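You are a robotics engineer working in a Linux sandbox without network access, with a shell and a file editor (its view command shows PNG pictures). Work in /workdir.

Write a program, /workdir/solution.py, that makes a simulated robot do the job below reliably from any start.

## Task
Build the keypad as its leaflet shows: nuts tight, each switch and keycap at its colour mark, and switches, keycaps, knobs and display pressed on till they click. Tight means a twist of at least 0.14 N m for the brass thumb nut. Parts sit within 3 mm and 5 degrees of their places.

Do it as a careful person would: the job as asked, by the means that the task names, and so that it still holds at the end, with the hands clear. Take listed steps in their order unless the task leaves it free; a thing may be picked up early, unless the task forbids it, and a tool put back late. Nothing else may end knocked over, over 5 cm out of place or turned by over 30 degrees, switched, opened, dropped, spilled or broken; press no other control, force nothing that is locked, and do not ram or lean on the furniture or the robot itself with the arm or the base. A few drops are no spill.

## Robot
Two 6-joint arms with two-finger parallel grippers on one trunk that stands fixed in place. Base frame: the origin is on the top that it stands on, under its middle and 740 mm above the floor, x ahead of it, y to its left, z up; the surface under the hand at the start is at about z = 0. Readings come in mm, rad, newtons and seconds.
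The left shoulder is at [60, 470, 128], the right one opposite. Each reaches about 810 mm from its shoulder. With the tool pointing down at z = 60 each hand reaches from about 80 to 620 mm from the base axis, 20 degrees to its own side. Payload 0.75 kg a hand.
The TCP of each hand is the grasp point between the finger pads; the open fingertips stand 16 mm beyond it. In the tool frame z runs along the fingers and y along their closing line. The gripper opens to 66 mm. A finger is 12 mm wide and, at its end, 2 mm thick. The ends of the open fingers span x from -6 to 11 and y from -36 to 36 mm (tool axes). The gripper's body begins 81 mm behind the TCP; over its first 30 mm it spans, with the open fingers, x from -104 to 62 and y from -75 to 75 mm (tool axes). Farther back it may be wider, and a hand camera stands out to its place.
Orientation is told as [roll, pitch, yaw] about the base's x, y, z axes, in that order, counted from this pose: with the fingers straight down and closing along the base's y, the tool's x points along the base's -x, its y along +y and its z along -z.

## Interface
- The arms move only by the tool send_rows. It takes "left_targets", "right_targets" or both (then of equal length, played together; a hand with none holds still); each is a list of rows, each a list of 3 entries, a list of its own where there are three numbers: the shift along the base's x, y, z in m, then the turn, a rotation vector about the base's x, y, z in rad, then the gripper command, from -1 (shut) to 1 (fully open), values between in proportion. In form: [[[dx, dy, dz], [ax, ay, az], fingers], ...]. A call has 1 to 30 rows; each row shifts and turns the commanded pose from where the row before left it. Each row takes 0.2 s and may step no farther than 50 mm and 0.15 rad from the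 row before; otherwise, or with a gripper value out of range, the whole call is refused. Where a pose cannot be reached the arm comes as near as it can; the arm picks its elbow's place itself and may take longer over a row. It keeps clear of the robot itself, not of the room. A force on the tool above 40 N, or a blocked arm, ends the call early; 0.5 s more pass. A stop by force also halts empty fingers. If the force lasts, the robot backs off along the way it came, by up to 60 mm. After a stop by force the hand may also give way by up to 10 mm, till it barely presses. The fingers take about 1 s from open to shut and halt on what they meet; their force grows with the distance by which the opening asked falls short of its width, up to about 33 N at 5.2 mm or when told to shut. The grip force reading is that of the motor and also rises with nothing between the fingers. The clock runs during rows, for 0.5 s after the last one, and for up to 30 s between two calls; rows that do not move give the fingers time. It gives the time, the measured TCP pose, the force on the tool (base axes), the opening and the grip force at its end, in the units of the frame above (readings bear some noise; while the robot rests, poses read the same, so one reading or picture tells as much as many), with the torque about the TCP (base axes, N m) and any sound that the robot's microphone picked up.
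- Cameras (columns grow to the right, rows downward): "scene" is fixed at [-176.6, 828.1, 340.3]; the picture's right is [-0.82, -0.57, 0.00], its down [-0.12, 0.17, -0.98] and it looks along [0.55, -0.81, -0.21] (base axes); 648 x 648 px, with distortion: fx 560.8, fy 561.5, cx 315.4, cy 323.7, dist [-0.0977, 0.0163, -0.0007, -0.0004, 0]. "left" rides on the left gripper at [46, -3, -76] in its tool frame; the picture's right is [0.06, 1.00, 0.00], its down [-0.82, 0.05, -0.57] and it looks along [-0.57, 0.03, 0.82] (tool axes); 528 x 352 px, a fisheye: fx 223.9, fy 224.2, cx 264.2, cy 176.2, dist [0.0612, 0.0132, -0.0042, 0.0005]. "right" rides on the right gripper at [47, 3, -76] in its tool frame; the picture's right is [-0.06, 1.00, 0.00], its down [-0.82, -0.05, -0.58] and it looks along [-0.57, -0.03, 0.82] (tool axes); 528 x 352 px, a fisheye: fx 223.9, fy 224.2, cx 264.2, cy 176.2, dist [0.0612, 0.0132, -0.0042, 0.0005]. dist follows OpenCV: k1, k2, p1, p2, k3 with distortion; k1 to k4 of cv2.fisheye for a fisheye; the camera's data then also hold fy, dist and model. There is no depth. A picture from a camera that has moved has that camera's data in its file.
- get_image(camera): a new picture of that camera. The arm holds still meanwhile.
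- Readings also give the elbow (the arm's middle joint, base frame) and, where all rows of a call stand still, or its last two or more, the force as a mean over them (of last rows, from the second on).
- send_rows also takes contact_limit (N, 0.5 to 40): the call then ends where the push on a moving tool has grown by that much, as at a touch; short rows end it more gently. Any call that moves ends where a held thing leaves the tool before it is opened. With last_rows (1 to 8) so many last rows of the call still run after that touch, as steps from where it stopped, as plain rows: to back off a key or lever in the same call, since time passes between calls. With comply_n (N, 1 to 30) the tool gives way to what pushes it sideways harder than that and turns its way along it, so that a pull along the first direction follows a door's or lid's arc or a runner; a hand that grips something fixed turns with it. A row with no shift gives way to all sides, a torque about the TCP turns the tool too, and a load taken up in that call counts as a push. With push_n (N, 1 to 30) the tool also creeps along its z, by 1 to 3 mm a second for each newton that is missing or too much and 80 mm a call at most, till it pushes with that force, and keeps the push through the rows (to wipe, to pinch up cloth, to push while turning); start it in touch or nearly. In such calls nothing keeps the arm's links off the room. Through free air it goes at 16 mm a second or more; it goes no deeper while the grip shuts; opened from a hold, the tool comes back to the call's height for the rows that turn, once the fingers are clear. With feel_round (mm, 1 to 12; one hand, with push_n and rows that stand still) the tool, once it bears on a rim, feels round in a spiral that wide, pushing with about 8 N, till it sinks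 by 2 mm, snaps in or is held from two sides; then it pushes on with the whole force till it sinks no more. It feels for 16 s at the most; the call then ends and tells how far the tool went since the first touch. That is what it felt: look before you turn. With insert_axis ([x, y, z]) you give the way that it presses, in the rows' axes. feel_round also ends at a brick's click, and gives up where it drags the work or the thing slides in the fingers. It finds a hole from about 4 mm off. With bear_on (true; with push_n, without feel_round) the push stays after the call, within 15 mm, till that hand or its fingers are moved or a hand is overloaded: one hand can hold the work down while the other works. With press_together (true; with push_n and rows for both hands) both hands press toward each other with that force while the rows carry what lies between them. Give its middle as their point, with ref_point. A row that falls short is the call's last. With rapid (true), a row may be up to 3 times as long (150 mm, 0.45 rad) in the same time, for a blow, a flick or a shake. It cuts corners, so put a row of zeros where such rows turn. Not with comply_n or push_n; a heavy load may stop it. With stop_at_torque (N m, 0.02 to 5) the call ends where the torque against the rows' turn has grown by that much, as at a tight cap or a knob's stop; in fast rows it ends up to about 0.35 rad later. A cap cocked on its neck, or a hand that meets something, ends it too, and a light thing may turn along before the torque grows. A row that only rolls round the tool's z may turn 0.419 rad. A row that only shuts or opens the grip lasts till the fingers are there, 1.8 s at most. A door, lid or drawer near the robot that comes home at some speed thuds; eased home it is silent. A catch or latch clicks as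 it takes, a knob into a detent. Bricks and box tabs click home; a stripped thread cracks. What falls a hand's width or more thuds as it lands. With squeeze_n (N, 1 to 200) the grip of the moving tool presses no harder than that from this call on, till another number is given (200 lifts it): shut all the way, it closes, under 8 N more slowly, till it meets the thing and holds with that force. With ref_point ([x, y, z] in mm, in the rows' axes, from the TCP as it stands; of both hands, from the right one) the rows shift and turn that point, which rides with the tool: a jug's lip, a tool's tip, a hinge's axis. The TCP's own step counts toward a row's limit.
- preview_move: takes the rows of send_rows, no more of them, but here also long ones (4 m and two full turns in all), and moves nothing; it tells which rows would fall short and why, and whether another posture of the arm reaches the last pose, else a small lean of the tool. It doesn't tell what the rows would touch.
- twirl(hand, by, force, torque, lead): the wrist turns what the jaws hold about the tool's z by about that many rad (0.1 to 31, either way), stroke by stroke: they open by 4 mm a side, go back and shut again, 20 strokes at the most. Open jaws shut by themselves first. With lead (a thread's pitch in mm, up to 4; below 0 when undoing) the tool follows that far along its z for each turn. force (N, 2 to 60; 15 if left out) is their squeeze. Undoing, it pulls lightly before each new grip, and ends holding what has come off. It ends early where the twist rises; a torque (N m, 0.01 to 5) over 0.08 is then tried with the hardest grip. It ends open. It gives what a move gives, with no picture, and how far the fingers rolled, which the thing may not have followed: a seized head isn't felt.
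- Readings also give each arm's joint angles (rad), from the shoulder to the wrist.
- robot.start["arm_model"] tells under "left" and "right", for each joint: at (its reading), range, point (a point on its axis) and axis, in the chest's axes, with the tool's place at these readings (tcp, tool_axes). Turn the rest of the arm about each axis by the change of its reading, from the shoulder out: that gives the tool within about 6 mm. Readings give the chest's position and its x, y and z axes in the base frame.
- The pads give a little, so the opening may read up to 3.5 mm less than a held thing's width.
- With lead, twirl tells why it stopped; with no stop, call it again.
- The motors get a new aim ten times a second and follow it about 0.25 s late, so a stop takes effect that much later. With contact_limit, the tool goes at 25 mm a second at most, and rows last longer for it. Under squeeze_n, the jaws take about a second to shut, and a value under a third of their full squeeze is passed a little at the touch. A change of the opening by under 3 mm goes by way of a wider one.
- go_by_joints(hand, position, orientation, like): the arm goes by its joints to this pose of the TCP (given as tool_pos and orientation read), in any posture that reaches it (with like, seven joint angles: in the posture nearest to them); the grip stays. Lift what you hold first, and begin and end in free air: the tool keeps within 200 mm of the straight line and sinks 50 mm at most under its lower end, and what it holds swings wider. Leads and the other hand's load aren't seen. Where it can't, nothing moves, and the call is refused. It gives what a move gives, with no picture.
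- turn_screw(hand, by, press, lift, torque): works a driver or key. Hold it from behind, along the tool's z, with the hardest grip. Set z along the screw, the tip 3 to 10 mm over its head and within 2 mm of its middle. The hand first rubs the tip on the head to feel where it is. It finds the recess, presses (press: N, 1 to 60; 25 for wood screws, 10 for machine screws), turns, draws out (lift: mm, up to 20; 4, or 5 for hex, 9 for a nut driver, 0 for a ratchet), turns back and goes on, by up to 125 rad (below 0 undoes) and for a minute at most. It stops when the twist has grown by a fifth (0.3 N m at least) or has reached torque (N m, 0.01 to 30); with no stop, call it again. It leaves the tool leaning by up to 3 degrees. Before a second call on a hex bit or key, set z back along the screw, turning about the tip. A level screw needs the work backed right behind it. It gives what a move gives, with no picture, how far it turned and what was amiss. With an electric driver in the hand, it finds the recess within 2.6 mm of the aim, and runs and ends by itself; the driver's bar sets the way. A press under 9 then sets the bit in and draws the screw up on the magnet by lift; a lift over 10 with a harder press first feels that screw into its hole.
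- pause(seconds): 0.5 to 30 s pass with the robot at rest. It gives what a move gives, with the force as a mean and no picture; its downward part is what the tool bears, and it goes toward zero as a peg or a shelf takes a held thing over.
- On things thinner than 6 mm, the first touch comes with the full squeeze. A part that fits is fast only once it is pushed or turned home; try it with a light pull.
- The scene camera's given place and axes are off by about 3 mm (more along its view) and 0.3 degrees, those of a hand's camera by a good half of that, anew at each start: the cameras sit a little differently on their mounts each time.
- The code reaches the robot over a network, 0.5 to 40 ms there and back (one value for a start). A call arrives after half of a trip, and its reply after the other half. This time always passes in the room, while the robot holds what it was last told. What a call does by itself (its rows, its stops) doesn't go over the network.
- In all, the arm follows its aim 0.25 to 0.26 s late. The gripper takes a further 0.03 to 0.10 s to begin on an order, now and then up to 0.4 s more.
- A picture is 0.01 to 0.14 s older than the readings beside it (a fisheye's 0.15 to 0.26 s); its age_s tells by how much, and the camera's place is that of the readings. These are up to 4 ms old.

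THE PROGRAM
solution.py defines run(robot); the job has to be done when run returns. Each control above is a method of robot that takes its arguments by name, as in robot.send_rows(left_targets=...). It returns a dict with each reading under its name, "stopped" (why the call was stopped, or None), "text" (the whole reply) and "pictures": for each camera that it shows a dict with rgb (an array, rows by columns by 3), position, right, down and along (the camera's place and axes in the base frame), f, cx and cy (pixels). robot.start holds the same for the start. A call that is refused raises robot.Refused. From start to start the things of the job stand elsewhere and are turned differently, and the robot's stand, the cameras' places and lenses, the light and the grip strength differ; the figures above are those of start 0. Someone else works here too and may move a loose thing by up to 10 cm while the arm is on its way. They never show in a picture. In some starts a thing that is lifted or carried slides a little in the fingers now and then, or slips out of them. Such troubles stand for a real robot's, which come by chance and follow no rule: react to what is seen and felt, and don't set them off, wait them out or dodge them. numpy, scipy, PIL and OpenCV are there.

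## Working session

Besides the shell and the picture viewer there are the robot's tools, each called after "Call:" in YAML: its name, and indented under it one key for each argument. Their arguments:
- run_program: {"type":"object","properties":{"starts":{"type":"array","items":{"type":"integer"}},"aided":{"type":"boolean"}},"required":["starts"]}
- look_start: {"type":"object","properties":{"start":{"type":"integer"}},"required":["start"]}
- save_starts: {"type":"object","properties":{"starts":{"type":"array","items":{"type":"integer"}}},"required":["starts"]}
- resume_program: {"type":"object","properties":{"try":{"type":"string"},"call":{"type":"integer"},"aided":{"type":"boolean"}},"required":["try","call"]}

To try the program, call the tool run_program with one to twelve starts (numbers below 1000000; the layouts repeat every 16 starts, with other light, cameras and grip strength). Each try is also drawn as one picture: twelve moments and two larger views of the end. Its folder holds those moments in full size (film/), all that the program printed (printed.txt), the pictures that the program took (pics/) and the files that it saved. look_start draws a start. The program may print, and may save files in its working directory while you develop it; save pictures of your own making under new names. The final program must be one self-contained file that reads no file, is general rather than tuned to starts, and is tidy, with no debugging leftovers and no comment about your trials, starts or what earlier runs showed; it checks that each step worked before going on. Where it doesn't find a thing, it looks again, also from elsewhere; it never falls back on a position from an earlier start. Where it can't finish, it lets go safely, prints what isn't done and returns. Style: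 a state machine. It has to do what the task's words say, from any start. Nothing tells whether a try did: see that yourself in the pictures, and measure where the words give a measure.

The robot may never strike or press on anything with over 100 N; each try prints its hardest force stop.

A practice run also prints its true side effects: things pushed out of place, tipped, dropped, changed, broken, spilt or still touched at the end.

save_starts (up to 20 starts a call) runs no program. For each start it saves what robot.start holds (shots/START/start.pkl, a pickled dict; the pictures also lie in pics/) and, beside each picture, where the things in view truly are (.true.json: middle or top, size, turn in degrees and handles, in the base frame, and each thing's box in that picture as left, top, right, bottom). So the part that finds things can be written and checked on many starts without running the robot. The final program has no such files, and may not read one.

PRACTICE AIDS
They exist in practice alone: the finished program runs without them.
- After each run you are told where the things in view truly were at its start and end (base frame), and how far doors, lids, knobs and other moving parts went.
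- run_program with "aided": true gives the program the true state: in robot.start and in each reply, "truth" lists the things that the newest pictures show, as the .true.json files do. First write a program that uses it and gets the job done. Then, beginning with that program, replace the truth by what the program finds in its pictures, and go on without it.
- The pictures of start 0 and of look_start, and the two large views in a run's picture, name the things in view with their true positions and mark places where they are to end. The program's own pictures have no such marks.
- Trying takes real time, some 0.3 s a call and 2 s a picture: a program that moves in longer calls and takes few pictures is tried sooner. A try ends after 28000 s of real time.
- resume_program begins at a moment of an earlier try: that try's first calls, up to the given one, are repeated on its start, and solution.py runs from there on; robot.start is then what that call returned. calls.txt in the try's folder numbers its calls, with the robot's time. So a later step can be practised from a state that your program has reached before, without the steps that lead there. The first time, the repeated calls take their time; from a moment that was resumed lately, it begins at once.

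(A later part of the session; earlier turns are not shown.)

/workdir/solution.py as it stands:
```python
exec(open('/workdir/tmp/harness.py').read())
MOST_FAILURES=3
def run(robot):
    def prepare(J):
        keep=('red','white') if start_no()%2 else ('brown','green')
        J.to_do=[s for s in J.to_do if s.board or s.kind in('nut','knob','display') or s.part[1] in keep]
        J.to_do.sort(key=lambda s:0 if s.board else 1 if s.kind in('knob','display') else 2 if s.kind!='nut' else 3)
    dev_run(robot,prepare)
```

```bash
cd /workdir; cat tmp/dev.py; cat tmp/lg.py; cat tmp/f.sh; ls runs | tail -30
```

```text
import glob,pickle,sys,time,os
import numpy as np
np.set_printoptions(precision=2,suppress=True,linewidth=200)
def log(*a): print(*a)
def ps(F): return '%s %s'%(F[:3,3].round(1),np.degrees(Rotation.from_matrix(F[:3,:3]).as_euler('xyz')).round(1))
for _f in sorted(glob.glob('/workdir/src/[a-y]_*.py')): exec(compile(open(_f).read(),_f,'exec'))
def survey_data(st):
    f=glob.glob(f'/workdir/runs/01[12]_start{st}/data.pkl')[0];return pickle.load(open(f,'rb'))
def survey_views(st,h):
    D=survey_data(st);c=Calibration(h)
    V=[View(d['pic'],c,d['r'][h+'_opening']) for d in D['data'] if d['h']==h]
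    op=[v for v in V if v.opening>60];fit_mount(c,op);g=white_balance(op)
    for v in V: v.refresh(g)
    T={}
    for t in D['start']['truth']+sum([d['truth'] for d in D['data']],[]):
        n=t['name']
        if 'nut' in n: n+=str(int(t['centre'][1])//20)
        T.setdefault(n,t)
    return c,V,g,T
def show(ims,cols,f='/workdir/tmp/a.png',rgb=True):
    ims=[np.clip(i,0,255).astype(np.uint8) for i in ims];ims=[i if i.ndim==3 else np.dstack([i]*3) for i in ims]
    H=max(i.shape[0] for i in ims)+2;W=max(i.shape[1] for i in ims)+2
    ims=[cv2.copyMakeBorder(i,0,H-i.shape[0],0,W-i.shape[1],0) for i in ims]
    while len(ims)%cols: ims.append(np.zeros_like(ims[0]))
    cv2.imwrite(f,np.vstack([np.hstack(ims[i:i+cols]) for i in range(0,len(ims),cols)])[...,::-1])
def label(im,t,c=(255,255,0),at=(2,11)):
    im=np.ascontiguousarray(np.clip(im,0,255).astype(np.uint8));cv2.putText(im,str(t),at,0,.4,c,1);return im
HH={'left':{'pink':(22,.5),'orange':(22,2),'green':(16,8)},'right':{'red':(13,3),'yellow':(13,2),'green':(13,3),'blue':(13,3),'orange':(22,2),'purple':(12,3)}}
def mosaic(V,lo,hi,z,step=1.0):
    G=ground_grid(lo,hi,z,step);S=[]
    for v in V:
        uv=v.project(G);im=sample(v.rgb,uv);im[~(v.shows(uv)&near_camera(v,G))]=np.nan;S.append(im)
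    import warnings
    with warnings.catch_warnings():
        warnings.simplefilter('ignore');return np.nan_to_num(np.nanmean(S,0))
def rec_views(run):
    out=[]
    for d in pickle.load(open(glob.glob(f'/workdir/runs/{run}/rec.pkl')[0],'rb')):
        c=Calibration(d['h']);c.values=d['cal'];c.mount=d['mount'];c.blur=d.get('blur',.8);v=View(d['pic'],c,d['op'],d['gains']);v.tag=d['tag'];v.truth={t['name']:t for t in d['truth'] or []};out.append(v)
    return out
def crop(v,at,r=32,s=5):
    c=v.project(np.array(at,float));g=np.stack(np.meshgrid(np.arange(-r,r,1/s),np.arange(-r,r,1/s)),-1)
    return cv2.remap(v.rgb,(c-g).astype(np.float32),None,cv2.INTER_CUBIC)
def cal_views(st,h,f='cal1.pkl'):
    c,V,g,T=survey_views(st,h);c.values=pickle.load(open('/workdir/tmp/'+f,'rb'))[st,h];V=[v for v in V if v.opening>60]
    for v in V:v.refresh(g)
    return c,V,g,T
def recs(run):
    out={}
    for f in sorted(glob.glob(f'/workdir/runs/{run}/rec/*.pkl')):
        d=pickle.load(open(f,'rb'));c=Calibration(d['h']);c.values=d['cal'];c.mount=d['mount'];c.blur=d['blur'];v=View(d['pic'],c,d['op'],d['gains']);v.tag=d['tag'];v.truth={t['name']:t for t in d['truth'] or []};v.n=int(f[-8:-4]);out[v.n]=v
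    return out
def flip(v,s=1): return label(cv2.resize(v.rgb[::-1,::-1],None,fx=s,fy=s,interpolation=cv2.INTER_CUBIC),f'{v.n} {v.tag}')
def overlay(v,items,s=2,im=None):
    "items: (points in world, colour)"
    im=np.clip(cv2.resize(v.rgb,None,fx=s,fy=s,interpolation=cv2.INTER_CUBIC),0,255).astype(np.uint8).copy()
    for p,c in items:
        for q in (v.project(p)+.5)*s-.5:
            if np.all(abs(q)<5000): cv2.circle(im,(int(q[0]*8),int(q[1]*8)),8,c,-1,shift=3)
    return label(im[::-1,::-1],f'{getattr(v,"n","")} {getattr(v,"tag","")}')
def board_pts(v,B,F): return apply(F,measure_outlines(v,B,F,2)[0])
def looks(st):
    "close looks of run 025: list of (at,[views],truth)"
    V=recs(f'025_start{st}');B=pickle.load(open(f'/workdir/runs/025_start{st}/B.pkl','rb'));out=[]
    for i,at in enumerate(B):
        vs=[v for v in V.values() if v.tag in((i,0),(i,1))]
        if not vs or at[0]<10 or np.hypot(at[0]-60,at[1]+470)<112: continue
        p=vs[0].project(at);T=pickle.load(open(f'/workdir/runs/025_start{st}/rec/%04d.pkl'%vs[0].n,'rb'))['truth']
        near=[t for t in T if ('key ' in t['name'] or 'keycap' in t['name'] or 'nut' in t['name']) and np.linalg.norm(np.array(t['centre'][:2])-at[:2])<24]
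        out.append((at,vs,min(near,key=lambda t:np.linalg.norm(np.array(t['centre'][:2])-at[:2])) if near else None))
    return out
def run_survey(run,h='right'):
    V=[v for v in recs(run).values() if v.tag=='survey' and v.calibration.side==h];d=pickle.load(open(f'/workdir/runs/{run}/cal_{h}.pkl','rb'));T={}
    for v in V:
        c=v.calibration;c.values,c.mount,c.blur=d['cal'],d['mount'],d['blur'];v.refresh(d['gains']);T.update(v.truth)
    return V,T
import sys,glob,re
run=sys.argv[1]
for f in sorted(glob.glob(f'/workdir/runs/{run}_start*/log.txt'),key=lambda f:int(f.split('start')[1].split('/')[0])):
    L=open(f).read().split('\n');st=f.split('start')[1].split('/')[0];out=[];state='';n=0;tr=[]
    for l in L:
        m=re.match(r'(\w+) (.*) #(\d+) t=(\d+) cpu=(\d+) wall=(\d+)',l)
        if m: state,n,last=m[1],m[3],m
        if l.startswith('TROUBLE'): tr.append(f'#{n} {state}: {l[8:95]}')
        if l.startswith('DONE'): w=l.split();out+=[' '.join(w[1:-2])+':'+w[-1]] if w[-1]!='0' else []
        if l.startswith(('not done','Traceback')) or 'Error' in l or 'slipped' in l or 'pop' in l and l.startswith('  #'): tr.append(f'#{n} '+l[:150])
    print(f'== {st}: done {sum(l.startswith("DONE") for l in L)} t={last[4]} cpu={last[5]} wall={last[6]} retries {out}')
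    lim=int(sys.argv[2]) if len(sys.argv)>2 else 6
    for t in tr[:lim]+(['... %d'%len(tr)]+tr[-1:] if len(tr)>lim else []): print('    ',t)
f () 
{ 
    awk -v a=$2 -v b=$3 '/^[a-z_]+ .* #[0-9]+ t=/{match($0,/#[0-9]+/);n=substr($0,RSTART+1,RLENGTH-1)+0} n>=a&&n<=b' runs/$1/log.txt | grep -v "^trouble in\|^recover\|preview_move" | cut -c1-${4:-170}
}
022_start2
022_start4
023_start2
023_start4
024_start2
024_start4
025_start16
025_start17
025_start18
025_start19
025_start20
025_start21
025_start23
025_start24
025_start27
025_start28
025_start29
025_start30
026_start0
026_start14
026_start5
026_start7
027_start13
027_start14
027_start15
027_start2
027_start4
027_start5
027_start7
027_start9
```

```bash
cd /workdir; python3 tmp/lg.py 027 3; grep -n -A22 "^press_part" runs/027_start15/log.txt | grep -v "preview" | cut -c1-130 | head -120
```

```text
== 2: done 1 t=542 cpu=162 wall=1331 retries []
     #147 check_board: the damper does not lie on its seat
     #150 fetch_board: the damper is not to be seen
     #189 fetch_board: the damper is not to be seen
     ... 5
     #263 not done: damper, switch plate, purple display, grey knob, grey knob, brown switch, green switch, brown cap, green cap, brass nut, brass nut
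== 4: done 1 t=1015 cpu=259 wall=2020 retries []
     #411 check_board: the damper does not lie on its seat
     #466 check_board: the damper does not lie on its seat
     #496 not done: damper, switch plate, purple display, grey knob, grey knob, brown switch, green switch, brown cap, green cap, brass nut, brass nut
== 5: done 1 t=556 cpu=175 wall=1397 retries []
     #130 check_board: the damper does not lie on its seat
     #133 fetch_board: the damper is not to be seen
     #176 fetch_board: the damper is not to be seen
     ... 5
     #262 not done: damper, switch plate, purple display, grey knob, grey knob, red switch, white switch, red cap, white cap, brass nut, brass nut
== 7: done 0 t=498 cpu=163 wall=1281 retries []
     #198 check_board: the circuit board does not lie on its seat
     #201 fetch_board: the fingers missed the circuit board
     #213 fetch_board: the fingers missed the circuit board
     ... 5
     #237 not done: circuit board, damper, switch plate, purple display, grey knob, grey knob, red switch, white switch, red cap, white cap, brass nut, brass nu
== 9: done 2 t=535 cpu=167 wall=1343 retries []
     #194 check_board: the switch plate does not lie on its seat
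     #197 fetch_board: the fingers missed the switch plate
     #208 fetch_board: the fingers missed the switch plate
     ... 4
     #246 not done: switch plate, purple display, grey knob, grey knob, red switch, white switch, red cap, white cap, brass nut, brass nut
== 13: done 7 t=1919 cpu=323 wall=3914 retries ['switch plate:2', 'white switch:2', 'brass nut:2']
     #246 check_board: the switch plate does not lie on its seat
     #397 take_back: the grey knob is not home
     #411 align_part: the case was not where it had been
     ... 17
     #982 not done: grey knob, grey knob, red switch, red cap, white cap
== 14: done 0 t=287 cpu=112 wall=769 retries []
     #86 fetch_board: the circuit board is not where it had been
     #91 fetch_board: the left arm was stopped on its way: stopped in row 5 (left hand): the force on the too
     #103 fetch_board: the left arm was stopped on its way: stopped in row 5 (left hand): the force on the too
     ... 5
     #127 not done: circuit board, damper, switch plate, purple display, grey knob, grey knob, brown switch, green switch, brown cap, green cap, brass nut, bras
== 15: done 6 t=1883 cpu=355 wall=3697 retries ['red switch:1']
     #411 align_part: the case was not where it had been
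     #456 align_part: the case was not where it had been
     #521 align_part: the case was not where it had been
     ... 13
     #948 not done: grey knob, grey knob, white switch, white cap, brass nut, brass nut
147:press_part purple display #385 t=791 cpu=196 wall=1752
148-    press 2.5 down 1.5 F [0.2 0.6 0.8]
149-    press 5.0 down 3.2 F [-0.3  0.3  2. ]
150-    press 7.5 down 4.6 F [-0.8  0.4  2.6]
151-    press 10.0 down 5.8 F [ 0.  -1.1  5.8]
152-    press 12.5 down 7.0 F [-0.6 -1.7  6.4]
153-    press 15.0 down 7.9 F [-2.4 -3.5  7.4]
154-  #392 send_rows  | heard: snap
155-    press 17.5 down 10.2 F [-1.6 -2.2  8.4]
156-  pressed True [-0.6  0.3 -0.1] heard: snap
157-check_part purple display #395 t=802 cpu=196 wall=1796
158-  case #396 [327.3 -15.4  20.6] [  0.1   0.5 -32.5] [0.78 0.64] [224  61] [282  91]
159-  seated purple 1.01 [-0.4 -0.5  0.8]
160-DONE purple display failures 0
161-  awkward 0.34 goal None None
162-find_part grey knob #396 t=802 cpu=196 wall=1798
163-  inspect ('knob', 'grey') [ 407. -324.   15.] [398] {'capwhi': 0.72, 'knogre': 0.91} [ 407.1 -324.2    8. ] [0. 0. 0.]
164-pick_part grey knob #398 t=805 cpu=198 wall=1807
165-  grip cost 0.00 direct True gap 33.51438575662951 [ 410.6 -324.2   27.2] [0. 0. 0.]
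166-  pre #400 [ 407.2 -324.3    8.1] [0. 0. 0.] 0.74
167-  pre #403 [ 407.2 -324.3    8.3] [0. 0. 0.] 0.67
168-  shut 18.9 off [ 0.72  0.26 -0.04 -0.   -0.   -0.  ]
169-check_hold grey knob #409 t=837 cpu=208 wall=1864
--
244:press_part grey knob #546 t=1144 cpu=264 wall=2381
245-    press 2.5 down 0.0 F [2.4 2.4 0.8]
246-    press 5.0 down 0.4 F [2.5 2.9 0. ]
247-    press 7.5 down 3.9 F [1.8 1.7 0.7]
248-    press 10.0 down 5.1 F [3.7 2.4 0.7]
249-    press 12.5 down 7.9 F [1.8 1.3 0.5]
250-    press 15.0 down 9.8 F [2.  2.2 0.5]
251-    press 17.5 down 11.4 F [ 1.5  1.1 -0.7]
252-    press 20.0 down 11.5 F [-1.  -0.7  0.7]
253-    press 22.5 down 11.9 F [2.9 1.9 7. ]
254-    press 25.0 down 12.0 F [3.4 3.3 9.1]
255-    press 27.5 down 12.0 F [-0.2 -1.1  8.1]
256-    press 30.0 down 12.0 F [-2.9 -4.   9.4]
257-    press 32.5 down 12.7 F [-0.3 -0.7 10.9]
258-    press 35.0 down 13.4 F [ 0.7  1.9 14.4]
259-    press 37.5 down 13.5 F [-0.2  0.6 15.9]
260-    press 40.0 down 13.5 F [-1.4 -1.3 15. ]
261-    press 42.5 down 14.2 F [-1.2 -0.7 18. ]
262-    press 45.0 down 14.3 F [-2.4 -1.6 17.9]
263-    press 47.5 down 14.5 F [-1.3 -1.6 18.6]
264-  pressed False [-2.5 -1.2  3.3] 
265-press_from_above grey knob #568 t=1169 cpu=264 wall=2450
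266-    press 2.5 down 0.8 F [2.5 2.  0.2]
--
339:press_part red switch #683 t=1387 cpu=289 wall=2812
340-    press 2.5 down 3.8 F [0.3 0.1 1.2]
341-    press 5.0 down 5.4 F [1.2 0.4 0.9]
342-    press 7.5 down 8.3 F [-0.2  1.6  1.8]
343-    press 10.0 down 9.2 F [0.5 0.6 1.6]
344-    press 12.5 down 11.1 F [-0.1 -0.7  3.7]
345-    press 15.0 down 11.2 F [ 0.2 -1.1  8.9]
346-    press 17.5 down 11.3 F [ 0.7 -2.1 13.3]
347-    press 20.0 down 11.3 F [-1.9 -3.3 12.9]
348-    press 22.5 down 11.4 F [-1.2 -5.2 14.6]
349-    press 25.0 down 11.5 F [-1.5 -5.1 18.6]
350-  pressed False [-0.6 -0.1  0.4] 
351-press_from_above red switch #696 t=1401 cpu=289 wall=2875
352-    press 2.5 down 0.7 F [0.2 0.7 0.8]
353-    press 5.0 down 2.5 F [ 0.4 -0.1  1. ]
354-    press 7.5 down 5.2 F [ 0.4 -0.1  0.9]
355-    press 10.0 down 7.8 F [1.4 0.9 1.3]
356-    press 12.5 down 9.5 F [0.5 1.  2.8]
357-  #707 send_rows  | heard: snap
358-    press 15.0 down 11.1 F [2.  1.4 5.1]
359-  top press True [-0.3 -2.1  2.9] heard: snap
360-check_part red switch #710 t=1424 cpu=289 wall=2908
361-  case #711 [327.6 -16.2  16.5] [  0.1  -0.1 -32.6] [0.68 0.51] [128  26] [183  46]
--
391:press_part white switch #758 t=1524 cpu=303 wall=3045
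392-    press 2.5 down 3.0 F [ 0.2 -0.1  0.8]
393-    press 5.0 down 4.8 F [0.3 1.6 0.7]
394-    press 7.5 down 7.9 F [0.2 0.6 1.3]
395-    press 10.0 down 8.4 F [0.6 1.5 4.1]
396-    press 12.5 down 8.5 F [ 1.1  0.5 11.3]
397-    press 15.0 down 8.7 F [ 2.2  1.9 11.2]
398-    press 17.5 down 8.7 F [ 1.   0.  13.2]
399-    press 20.0 down 8.7 F [-2.1 -2.3 13.3]
400-    press 22.5 down 8.7 F [-0.7 -2.4 14.4]
401-    press 25.0 down 8.9 F [ 0.1 -0.9 18.2]
402-  pressed False [0.8 1.7 2.5] 
403-TROUBLE the white switch did not go in
404-trouble in press_part: the white switch did not go in
405-recover white switch #769 t=1537 cpu=303 wall=3096
406-check_hold white switch #770 t=1538 cpu=303 wall=3100
407-  hold #772 loose [ 1.  -0.  -0.5 -0.2  4.2  0.3] 0.63 tight [ 0.3 -0.  -0.5] 0.67 at [ 4.4 -0.4 19.4]
408-set_part_down white switch #772 t=1540 cpu=304 wall=3104
409-  hold #774 loose [ 1.2  0.1 -2.  -0.   5.8  0.1] 0.47 tight [ 0.4  0.2 -2.1] 0.50 at [ 4.8 -0.3 17.3]
410-  set down [ 256.  -266.3    8. ] [ 0.   0.2 -0.1] tool [ 259.9 -266.    25.9] [ 0.  -5.7  0. ]
411-  awkward 0.31 goal None None
412-find_part white switch #779 t=1555 cpu=306 wall=3129
413-  inspect ('switch', 'white') [ 256. -264.   16.] [781, 783] {'nutbra': 0.46, 'knogre': 0.53, 'capwhi': np.float64(0.58), 'swi
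--
439:press_part red cap #824 t=1649 cpu=321 wall=3268
440-    press 2.5 down 3.0 F [ 0.6 -0.1  2. ]
441-    press 5.0 down 5.4 F [0.5 0.8 1. ]
442-    press 7.5 down 8.9 F [0.9 0.9 1.4]
443-    press 10.0 down 9.8 F [ 0.2 -0.3  1.3]
444-    press 12.5 down 13.3 F [0.7 0.2 0.9]
445-    press 15.0 down 13.6 F [-1.3  1.2  6.8]
446-  #831 send_rows  | heard: snap
447-    press 17.5 down 14.5 F [ 0.3 -0.3  8.7]
448-  pressed True [-1.7 -0.1 -3.3] heard: snap
449-check_part red cap #834 t=1660 cpu=321 wall=3294
450-  case #835 [327.8 -16.   17.4] [  0.1  -0.1 -32.7] [0.69 0.53] [116  25] [164  42]
451-  seated red 0.87 [-0.3 -0.1 -0.5]
452-DONE red cap failures 0
453-  awkward 0.35 goal None None
454-find_part brass nut #835 t=1660 cpu=321 wall=3296
455-  inspect ('nut', 'brass') [ 438. -126.   14.] [837] {'swiyel': 0.57, 'capyel': 0.63, 'nutbra': 1.03} [ 438.5 -126.3    8. ] [
456-pick_part brass nut #837 t=1663 cpu=322 wall=3301
457-  grip cost 0.00 direct True gap 34.302231959039275 [ 439.  -125.5   26.7] [ 0.  0. 60.]
458-  pre #839 [ 438.9 -126.5    9.3] [ 0.  0. 60.] 0.98
459-  pre #841 [ 439.  -126.5    9.7] [ 0.  0. 60.] 1.00
460-  shut 18.8 off [-0.05 -5.09 -0.1   0.   -0.01  0.01]
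461-check_hold brass nut #846 t=1684 cpu=325 wall=3334
```

```bash
cd /workdir; grep -il "left the tool\|slipp" runs/*/log.txt runs/*/printed.txt 2>/dev/null | head -20; grep -h "left the tool" runs/02[67]*/log.txt | cut -c1-200 | head; grep -n "feel_round" runs/018*/solution.py | head -3; grep -h -A3 "feel_round\|felt\|spiral" runs/018*/log.txt | cut -c1-400 | head -10; ls runs/027_start13
```

```text
runs/018_start7/log.txt
runs/019_start2/log.txt
runs/019_start3/log.txt
runs/022_start4/log.txt
runs/023_start2/log.txt
runs/023_start4/log.txt
runs/024_start2/log.txt
runs/026_start5/log.txt
runs/026_start7/log.txt
runs/027_start15/log.txt
runs/018_start7/printed.txt
runs/019_start3/printed.txt
runs/022_start4/printed.txt
  #71 send_rows  | stopped in row 4 (right hand): the held thing left the tool; the commanded pose is now the measured one
  #98 send_rows  | stopped in row 21 (left hand): the held thing left the tool; the commanded pose is now the measured one
TROUBLE the left arm was stopped on its way: stopped in row 21 (left hand): the held thing left the tool; the commanded pose is now the measured one
trouble in lay_board: the left arm was stopped on its way: stopped in row 21 (left hand): the held thing left the tool; the commanded pose is now the measured one
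  #97 send_rows  | stopped in row 5 (left hand): the held thing left the tool; the commanded pose is now the measured one
  #114 send_rows  | stopped in row 6 (left hand): the held thing left the tool; the commanded pose is now the measured one
  #132 send_rows  | stopped in row 5 (left hand): the held thing left the tool; the commanded pose is now the measured one
  #152 send_rows  | stopped in row 4 (left hand): the held thing left the tool; the commanded pose is now the measured one
  #171 send_rows  | stopped in row 4 (left hand): the held thing left the tool; the commanded pose is now the measured one
  #190 send_rows  | stopped in row 4 (left hand): the held thing left the tool; the commanded pose is now the measured one
runs/018_start2/solution.py:33:                else: R.follow([R.aim]*10,push_n=15,feel_round=3)
runs/018_start7/solution.py:33:                else: R.follow([R.aim]*10,push_n=15,feel_round=3)
  #195 send_rows {'push_n': 15, 'feel_round': 3} | right joints allow a turn about the tool's z of: [1.571, -4.363] the right tool went since the first touch: [0.4, 0.4, -1.0] heard: snap hardest press of base, trunk or arm so far: 41 N stops so far: 2, the hardest at 44 N stopped in row 8 (right hand): it sank and bears again, or is held from two sides; the commanded pose is now the measured one
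#195 pushed t=389.1 true [313.31 -50.56  44.57] aim-read [ 0.  0.  0. -0. -0. -0.] F [-0.5  0.4  4.7] op 14.3 33.0 stopped in row 8 (right hand): it sank and bears again, or is held from two sides; the commanded pose is now the measured one
   at [-0.74 -0.49 -5.21] [-0.2   0.54 -0.47]
  truth [('keypad ca', [297.0, -25.0, 20.0], -24.0, 1, [7.0, 33.0]), ('green key', [317.0, -50.0, 29.0], -114.0, 1, [21.0, 37.0])]
calls.txt
film
film.png
log.txt
pics
printed.txt
rec
solution.py
```

```bash
cd /workdir; for s in 2 4 5 7 9 13 15; do echo == $s; grep -h "case below\|laid #\|  held #\|^lay_board\|  board " runs/027_start$s/log.txt | cut -c1-200 | head -14; done | cut -c1-190 | head -70
```

```text
== 2
  board [254.6 285.   22.5] [ -1.    0.  -87.4] [0.95 0.89] [167  51] [170  52]
lay_board circuit board #119 t=258 cpu=103 wall=710
  held #121 [ 0.9 -0.6 -1. ] [-0.1 -0.7  0.2] [0.95 0.84] [140  32] [142  33] to seat [-1.8 -2.2 28.1] [ 0.4  0.1 -0. ]
  held #124 [0.1 0.  0.1] [-0.  0. -0.] [0.97 0.84] [142  32] [142  33] to seat [-0.4  0.8 17.2] [ 0.3  0.2 -0.1]
  case below [-0.   1.2  0.1] [-0. -0.  0.] [0.82 0.  ] [23  0] [23  0]
  laid #129 [-1.5  0.8  1.5] [-0.1  0.1 -0.1] [0.96 0.77] [168  44] [170  52] on case [-0.2 -0.   0.5] [-0.2  0.1 -0.1]
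  board [335.2 289.3  22.3] [  0.9   0.  -87.4] [0.98 0.91] [204  48] [204  48]
lay_board damper #138 t=291 cpu=106 wall=774
  held #140 [ 0.9 -0.5 -0.3] [-0.2 -0.6  0.5] [0.9  0.87] [174  46] [189  48] to seat [-1.8 -2.  30.2] [0.4 0.2 0.5]
  held #143 [-0.  -0.1  0.1] [-0.   0.1 -0.1] [0.95 0.87] [185  46] [189  48] to seat [-0.1  0.3 14.5] [-0.3  0.1  0. ]
  case below [-1.   2.8 -0.3] [-0.   0.  -0.2] [0.92 0.5 ] [97  6] [101   7]
  laid #149 [  2.6  -2.2 -10.1] [ 0.2  0.5 -0. ] [0.67 0.04] [140   2] [204  48] on case [  5.8  -4.5 -11.5] [ 0.2  0.2 -0.1]
== 4
  board [277.3 284.5  22.1] [ -0.7   0.3 -92.6] [0.95 0.82] [166  47] [170  52]
lay_board circuit board #384 t=789 cpu=219 wall=1657
  held #386 [ 0.6  0.6 -0.2] [-0.1 -0.3  0.1] [0.91 0.47] [134  18] [142  33] to seat [-2.6  0.5 32.4] [ 0.7  0.2 -0.2]
  held #388 [-0.  -0.2 -0.6] [-0.2 -0.3  0. ] [0.81 0.47] [119  18] [142  33] to seat [-0.7  0.5 15.4] [-0.4 -0.3  0. ]
  case below [0.  1.2 0.1] [ 0.   0.  -0.2] [0.89 0.  ] [39  0] [39  0]
  laid #394 [-0.3  1.3  2.3] [-0.1  0.4 -0.5] [0.92 0.74] [161  42] [170  52] on case [ 0.1 -0.2  0.1] [-0.2 -0.  -0.1]
  board [357.9 281.8  21.8] [  0.7   0.3 -92.6] [0.95 0.77] [199  41] [204  48]
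lay_board damper #402 t=825 cpu=228 wall=1718
  held #404 [1.  0.4 0. ] [-0.1 -0.3  0.1] [0.87 0.87] [169  46] [189  48] to seat [-2.3  1.2 32.6] [0.7 0.1 0.3]
  held #407 [ 0.  -0.1  0.1] [-0.   0.1 -0.1] [0.94 0.85] [183  45] [189  48] to seat [-0.4  0.6 13.5] [-0.1  0.1  0.1]
  case below [0.4 2.6 0.8] [ 0.  0. -0.] [0.82 0.58] [83  7] [96  7]
  laid #413 [ 3.  -1.8 -7. ] [ 0.2 -0.2 -0. ] [0.52 0.13] [108   7] [204  48] on case [  4.2  -3.3 -10.3] [ 0.1 -0.7 -0.3]
  board [319.6   8.1  28.2] [33.1  0.5 -9.2] [0.92 0.77] [192  41] [204  48]
  board [353.9 283.5  22.5] [  0.8   0.3 -90.4] [0.96 0.79] [201  42] [204  48]
== 5
  board [199.8 283.9  21.5] [  0.    0.1 -90.9] [0.97 0.89] [169  51] [170  52]
lay_board circuit board #97 t=229 cpu=102 wall=670
  held #99 [-0.1 -0.   0.5] [ 0.5 -0.1 -0.1] [0.93 0.84] [130  32] [135  33] to seat [ 1.3  0.2 32.3] [-0.1 -0.8 -0.1]
  held #102 [-0.  -0.2 -0.3] [-0.1  0.2  0.1] [0.92 0.84] [127  26] [133  26] to seat [ 0.2  0.7 16.7] [0.1 0.3 0.3]
  case below [0.  0.8 0.1] [-0.   0.  -0.1] [0.88 0.  ] [35  0] [35  0]
  laid #110 [ 1.2 -1.2  3.5] [-0.5 -0.4 -0.2] [0.94 0.75] [165  43] [170  52] on case [-0.1 -0.4  0.7] [-0.6 -0.2 -0. ]
  board [281.  283.5  22.1] [ -0.4   0.  -90.9] [0.98 0.91] [204  48] [204  48]
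lay_board damper #119 t=266 cpu=104 wall=743
  held #121 [-0.9  0.7 -1. ] [-0.  -1.6 -0.2] [0.33 0.34] [64 15] [189  39] to seat [-0.4  0.8 30.8] [-0.3 -2.  -0.1]
  held #126 [ 0.2 -0.3 -2.6] [ 0.  -0.3  0.2] [0.95 0.61] [185  27] [189  39] to seat [ 0.   0.9 14.2] [ 0.2 -0.2  0. ]
  case below [ 0.5 -2.1  1.6] [ 0.  -0.1  1.3] [0.73 0.55] [114   6] [152   6]
  laid #132 [-2.9  3.7 -7.7] [-0.5 -0.5  0.7] [0.72 0.17] [151   9] [204  48] on case [-5.7  6.  -9.7] [-0.6 -0.3 -0.7]
== 7
  board [487.3  86.8   5.2] [-10.9  -1.4 -96.8] [0.95 0.91] [167  51] [170  51]
lay_board circuit board #189 t=402 cpu=147 wall=1065
  held #191 [0.3 1.8 0.3] [ 0.1  0.  -0.7] [0.95 0.87] [137  33] [139  33] to seat [-3.2  2.4 29.4] [ 0.7  0.9 -0.8]
  held #194 [ 0.2 -0.2 -0.6] [-0.2 -0.2 -0. ] [0.95 0.87] [137  33] [139  33] to seat [-0.4  0.  15.7] [-0.2  0.  -0.3]
  case below [0.  0.9 0.1] [-0.   0.  -0.5] [0.87 0.  ] [34  0] [34  0]
  laid #200 [-1.   0.1  4.4] [ 0.3  0.1 -0.3] [0.95 0.79] [167  45] [170  52] on case [-0.1 -0.1  0.7] [0.3 0.1 0.1]
  board [319.1 -16.2  18.8] [ -0.1  -0.2 -30.4] [0.96 0.74] [168  42] [170  52]
  board [319.7 -14.5  19.2] [  0.1  -0.2 -31.1] [0.95 0.79] [167  45] [170  52]
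  board [319.8 -12.8  19.2] [  0.9  -0.2 -31.6] [0.95 0.79] [166  45] [170  52]
== 9
  board [255.1 284.9  21.2] [ -0.2  -0.2 -89.2] [0.96 0.82] [168  47] [170  52]
lay_board circuit board #135 t=291 cpu=111 wall=790
  held #137 [-0.2  0.3 -0.1] [-0.   0.1  0.1] [0.96 0.85] [137  33] [138  34] to seat [ 2.6  2.1 30.8] [-0.4 -0.5  0. ]
  held #139 [ 0.  -0.2 -0.4] [0.  0.1 0. ] [0.82 0.62] [117  23] [137  32] to seat [ 0.8  0.  15.3] [-0.   0.2  0.1]
  case below [ 0.  -0.2 -0. ] [-0.  -0.   0.3] [0.87 0.  ] [33  0] [33  0]
  laid #148 [-0.4 -1.2  3. ] [ 0.  -0.1  0.1] [0.94 0.7 ] [165  40] [170  52] on case [-0.1 -0.2  1. ] [-0.1 -0.1 -0.2]
  board [335.9 285.8  21.5] [  0.6  -0.2 -89.2] [0.97 0.91] [203  48] [204  48]
lay_board damper #158 t=328 cpu=114 wall=863
  held #160 [-0.  -0.1 -0.5] [-0.2  0.  -0.3] [0.9  0.87] [175  40] [189  41] to seat [ 3.6  1.6 29.8] [-0.4 -0.5 -0.7]
  held #163 [-0.   0.   0.1] [-0.  0.  0.] [0.93 0.87] [181  40] [189  41] to seat [-0.   0.1 14.9] [ 0.1 -0.1  0.2]
  case below [-0.4  0.3  1.2] [ 0. -0. -0.] [0.84 0.45] [69  5] [77  6]
  laid #173 [ 0.  -0.   1.8] [-0.  0. -0.] [0.93 0.74] [195  39] [204  48] on case [-0.3  0.2  0.5] [ 0.2  0.  -0.1]
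  board [399.3 287.3  20.2] [ -1.    0.3 -89.3] [0.65 0.76] [137  42] [206  50]
lay_board switch plate #183 t=369 cpu=118 wall=953
== 13
  board [247.6 293.5  20.5] [ -0.9  -0.2 -89.5] [0.97 0.91] [170  52] [170  52]
lay_board circuit board #192 t=398 cpu=127 wall=968
  held #194 [ 0.4 -0.4 -0.6] [ 0.4 -0.  -0.2] [0.94 0.62] [137  24] [141  34] to seat [ 3.5  0.6 30.9] [-0.3 -0.9 -0.4]
```

```bash
cd /workdir; grep -n -B8 -A14 "left the tool\|slipped" runs/027_start15/log.txt | grep -v "preview\|^[0-9]*-trouble" | cut -c1-190 | head -60; grep -n -B3 -A3 "left the tool" runs/019_start3/log.txt runs/018_start7/log.txt runs/019_start2/log.txt | cut -c1-220 | head -40
```

```text
4-  locate switch plate [374.8 284.9  20.9] [ -0.5   0.3 -90.2] [0.69 0.64] [852 177] [1223  273]
5-  locate case [411.3  48.1  14.9] [0.3 0.2 5.5] [0.96 0.81] [766 146] [790 175]
6-  awkward 41.13 goal ('[320.  -10.   14.9] [  0.   0. -30.]', '0.27') ('right', -1, '[321.4  35.6  14.9] [0.  0.  4.2]')
7-clear_way circuit board #58 t=100 cpu=87 wall=488
8-move_case circuit board #58 t=100 cpu=87 wall=488
9-  case #61 [411.4  47.2  14. ] [0.1 0.  5.3] [0.76 0.68] [75 19] [94 23]
10-  shut 4.3 27.6
11-  lifted [-1.8   4.49 35.19  0.03 -0.02  0.  ] real 10.8
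12:  #70 send_rows  | stopped in row 12 (right hand): the held thing left the tool; the commanded pose is now the measured one
13-  at end real 15.4 [-2.3 -5.   0.4]
14-  locate keypad [399.1  34.1  14.2] [ 0.1  0.  11.5] [0.96 0.82] [147  23] [148  23]
15-  locate keypad [398.9  33.6  13.2] [-0.1  0.3 11.2] [0.86 0.55] [297  34] [341  57]
16-  awkward 32.31 goal ('[320.  -10.   14.9] [  0.   0. -30.]', '0.27') ('left', 1, '[382.8  24.   13.2] [0.  0.  6.7]')
17-clear_way circuit board #82 t=175 cpu=94 wall=594
18-move_case circuit board #82 t=175 cpu=94 wall=594
19-  locate keypad [370.9  32.7   8.2] [ 0.1  0.3 11.7] [0.96 0.86] [194  32] [197  32]
20-  locate keypad [370.8  33.6   5.9] [ 0.1  0.2 11.6] [0.67 0.52] [326  38] [480  68]
21-  case #89 [371.4  34.4   7.7] [-0.   0.5 11.5] [0.91 0.85] [209  44] [225  47]
22-  shut 3.9 27.7
23-  lifted [ 3.67 -0.53 36.1  -0.03 -0.01  0.01] real 10.4
24-  at end real 15.4 [-3.3  0.6 -2.9]
25-  locate keypad [381.4  24.6   7. ] [0.1 0.1 6.3] [0.94 0.82] [195  23] [203  23]
26-  locate keypad [382.5  24.3   9.2] [1.3 0.8 6.6] [0.74 0.43] [323  22] [432  46]
runs/019_start3/log.txt:1:  #26 send_rows {} | stopped in row 8 (left hand): the held thing left the tool; the commanded pose is now the measured one
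--
runs/018_start7/log.txt:1:  #9 send_rows {} | left joints allow a turn about the tool's z of: [2.967, -2.967] stopped in row 7 (left hand): the held thing left the tool; the commanded pose is now the measured one
--
runs/019_start2/log.txt-52-   rolled #191 j6 2.490 aim6 2.500 at [ 0.41  3.59 -7.2 ] F [-0.7 -3.4 -0.5] T [ 0.04 -0.03  0.04] op 4.3 6.9
runs/019_start2/log.txt-53-   back #193 j6 -2.208 aim6 -2.200 at [-0.27  2.55 -5.54] F [-0.1 -4.1  0.1] T [ 0.01 -0.04 -0.05] op 28.2 0.1
runs/019_start2/log.txt-54-  truth [('keypad ca', [291.0, -18.0, 20.0], -29.0, 0, [8.0, 32.0]), ('brass thu', [235.0, 31.0, 31.0], -42.0, 90, [19.0, 44.0]), ('brass thu', [392.0, -222.0, 15.0], -88.0, 0, [8.0, 21.0])]
runs/019_start2/log.txt:55:  #196 send_rows {'stop_at_torque': 0.08} | stopped in row 8 (right hand): the held thing left the tool; the commanded pose is now the measured one
runs/019_start2/log.txt-56-   rolled #196 j6 -0.030 aim6 -0.030 at [ 0.35  6.18 -7.73] F [ 0.  -1.  -0.7] T [0.   0.01 0.01] op 0.0 25.5
runs/019_start2/log.txt-57-  truth [('keypad ca', [292.0, -17.0, 20.0], -30.0, 0, [8.0, 32.0]), ('brass thu', [236.0, 33.0, 31.0], -43.0, 90, [19.0, 44.0]), ('brass thu', [392.0, -222.0, 15.0], -88.0, 0, [8.0, 21.0])]
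runs/019_start2/log.txt-58-   free #200 j6 -1.017 aim6 -1.000 at [ 3.34 -0.84 -2.05] F [-0.5 -1.6  0.5] T [-0.06 -0.01 -0.05] op 28.3 0.0
--
runs/019_start2/log.txt-95-   rolled #256 j6 2.495 aim6 2.500 at [ 4.75 -1.57 -3.1 ] F [ 1.7 -4.1  1.1] T [-0.01 -0.12  0.03] op 19.1 14.3
runs/019_start2/log.txt-96-   back #258 j6 -2.210 aim6 -2.200 at [-4.98 -1.7  -4.38] F [-2.9 -4.1  0.9] T [-0.01 -0.04 -0.01] op 28.3 0.1
runs/019_start2/log.txt-97-  truth [('keypad ca', [289.0, -19.0, 20.0], -31.0, 0, [8.0, 32.0]), ('brass thu', [236.0, 32.0, 31.0], -45.0, 90, [18.0, 43.0]), ('brass thu', [360.0, -42.0, 31.0], 139.0, 90, [18.0, 44.0])]
runs/019_start2/log.txt:98:  #261 send_rows {'stop_at_torque': 0.15} | stopped in row 5 (right hand): the held thing left the tool; the commanded pose is now the measured one
runs/019_start2/log.txt-99-   rolled #261 j6 -1.124 aim6 -1.124 at [ 3.54 -0.42 -7.56] F [1.  1.2 0.2] T [ 0.07 -0.12  0.  ] op 0.0 0.1
runs/019_start2/log.txt-100-  truth [('keypad ca', [290.0, -17.0, 20.0], -30.0, 0, [8.0, 32.0]), ('brass thu', [236.0, 33.0, 31.0], -44.0, 90, [19.0, 44.0]), ('brass thu', [360.0, -39.0, 31.0], 140.0, 90, [18.0, 45.0])]
runs/019_start2/log.txt-101-   free #265 j6 -1.049 aim6 -1.000 at [ 1.69  0.7  -7.92] F [2.9 1.8 0.6] T [-0.09  0.01  0.06] op 28.1 0.1
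```

```bash
cd /workdir; grep -h "fetch_board\|  board \|held #\|TROUBLE\|laid #" runs/026_start14/log.txt runs/026_start0/log.txt runs/026_start5/log.txt | cut -c1-170 | head -40; grep -h "locate circuit" runs/027_start14/log.txt | head -3; grep -h "  board " runs/027_start14/log.txt | head -4
```

```text
fetch_board circuit board #85 t=159 cpu=44 wall=361
  board [151.1 178.2   0.2] [  1.6  -0.3 -89.6] 0.41 [143  16] [151  34]
  held #96 [0.6 0.6 0. ] [ 0.4 -1.  -0.1] 0.44 [52  4] [53  4] to seat [ 2.7  0.8 31.8] [-0.3 -1.7 -0.1]
  held #100 [ 0.1  0.  -0.2] [ 0.  -0.1 -0. ] 0.44 [49  4] [53  4] to seat [ 0.5 -0.8 14.9] [ 0.  -0.2 -0.2]
  laid #105 [ 2.2 -2.2  4.5] [ 0.1 -0.1  0. ] 0.50 [67  6] [67  7]
TROUBLE the circuit board does not lie on its seat
fetch_board circuit board #106 t=197 cpu=45 wall=431
  board [315.3   0.8  21.6] [ -1.6   0.  150.8] 0.54 [145  21] [152  34]
  held #121 [-0.2  1.4 -0.2] [ 0.4  0.3 -0.5] 0.50 [44  5] [45  5] to seat [ 3.6  1.3 25.8] [-0.6 -1.1 -0.4]
  held #123 [-0.   0.2  0.6] [-0.  -0.2  0.2] 0.50 [43  5] [45  5] to seat [ 0.  -0.2 16.6] [-0.   0.1  0.1]
  laid #128 [ 0.  -2.8 -0.2] [-0.  -0.   0.2] 0.00 [47  0] [76  7]
TROUBLE the circuit board does not lie on its seat
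fetch_board circuit board #129 t=232 cpu=47 wall=499
TROUBLE the case was not where it had been
trouble in fetch_board: the case was not where it had been
fetch_board circuit board #145 t=265 cpu=52 wall=554
TROUBLE the case was not where it had been
trouble in fetch_board: the case was not where it had been
fetch_board circuit board #158 t=293 cpu=57 wall=600
TROUBLE the case was not where it had been
trouble in fetch_board: the case was not where it had been
fetch_board circuit board #171 t=319 cpu=61 wall=637
TROUBLE the case was not where it had been
trouble in fetch_board: the case was not where it had been
fetch_board circuit board #184 t=344 cpu=65 wall=673
TROUBLE the case was not where it had been
trouble in fetch_board: the case was not where it had been
fetch_board circuit board #227 t=414 cpu=74 wall=786
TROUBLE the case was not where it had been
trouble in fetch_board: the case was not where it had been
fetch_board circuit board #242 t=440 cpu=79 wall=833
TROUBLE the case was not where it had been
trouble in fetch_board: the case was not where it had been
fetch_board circuit board #255 t=465 cpu=83 wall=875
TROUBLE the case was not where it had been
trouble in fetch_board: the case was not where it had been
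fetch_board circuit board #125 t=243 cpu=57 wall=511
  board [456.8 147.7   7.8] [ 2.   0.  86.4] 0.82 [140  32] [141  34]
  held #139 [-0.1 -1.4 -1.2] [ 0.   0.7 -0.2] 0.25 [56  2] [58  3] to seat [-3.4 -1.1 28.9] [ 0.6  1.5 -0.3]
  held #139 [ 0.3 -1.4 -1.3] [ 0.2  0.9 -0.2] 0.25 [57  2] [59  3] to seat [-3.1 -1.1 28.8] [ 0.8  1.7 -0.3]
  locate circuit board [150.6 195.1   0.1] [-1.6 -0.1 89.9] [0.69 0.09] [312  14] [445 158]
  locate circuit board [151.1 177.5  -1.9] [ -0.6  -1.1 -89.5] [0.93 0.62] [150  24] [157  34]
  locate circuit board [150.9 177.5  -1.9] [  1.8  -1.2 -89.6] [0.94 0.53] [302  40] [317  70]
  board [151.  192.1  -2.2] [-1.7 -0.2 90.4] [0.83 0.05] [145   3] [170  52]
  board [151.  178.5  -0.9] [  1.6  -0.4 -89.6] [0.94 0.67] [164  38] [170  52]
  board [151.3 178.4  -1.1] [  1.   -0.5 -89.6] [0.93 0.75] [163  43] [170  52]
  board [151.1 178.4  -1.7] [  1.9  -0.3 -89.6] [0.93 0.65] [162  37] [170  52]
```

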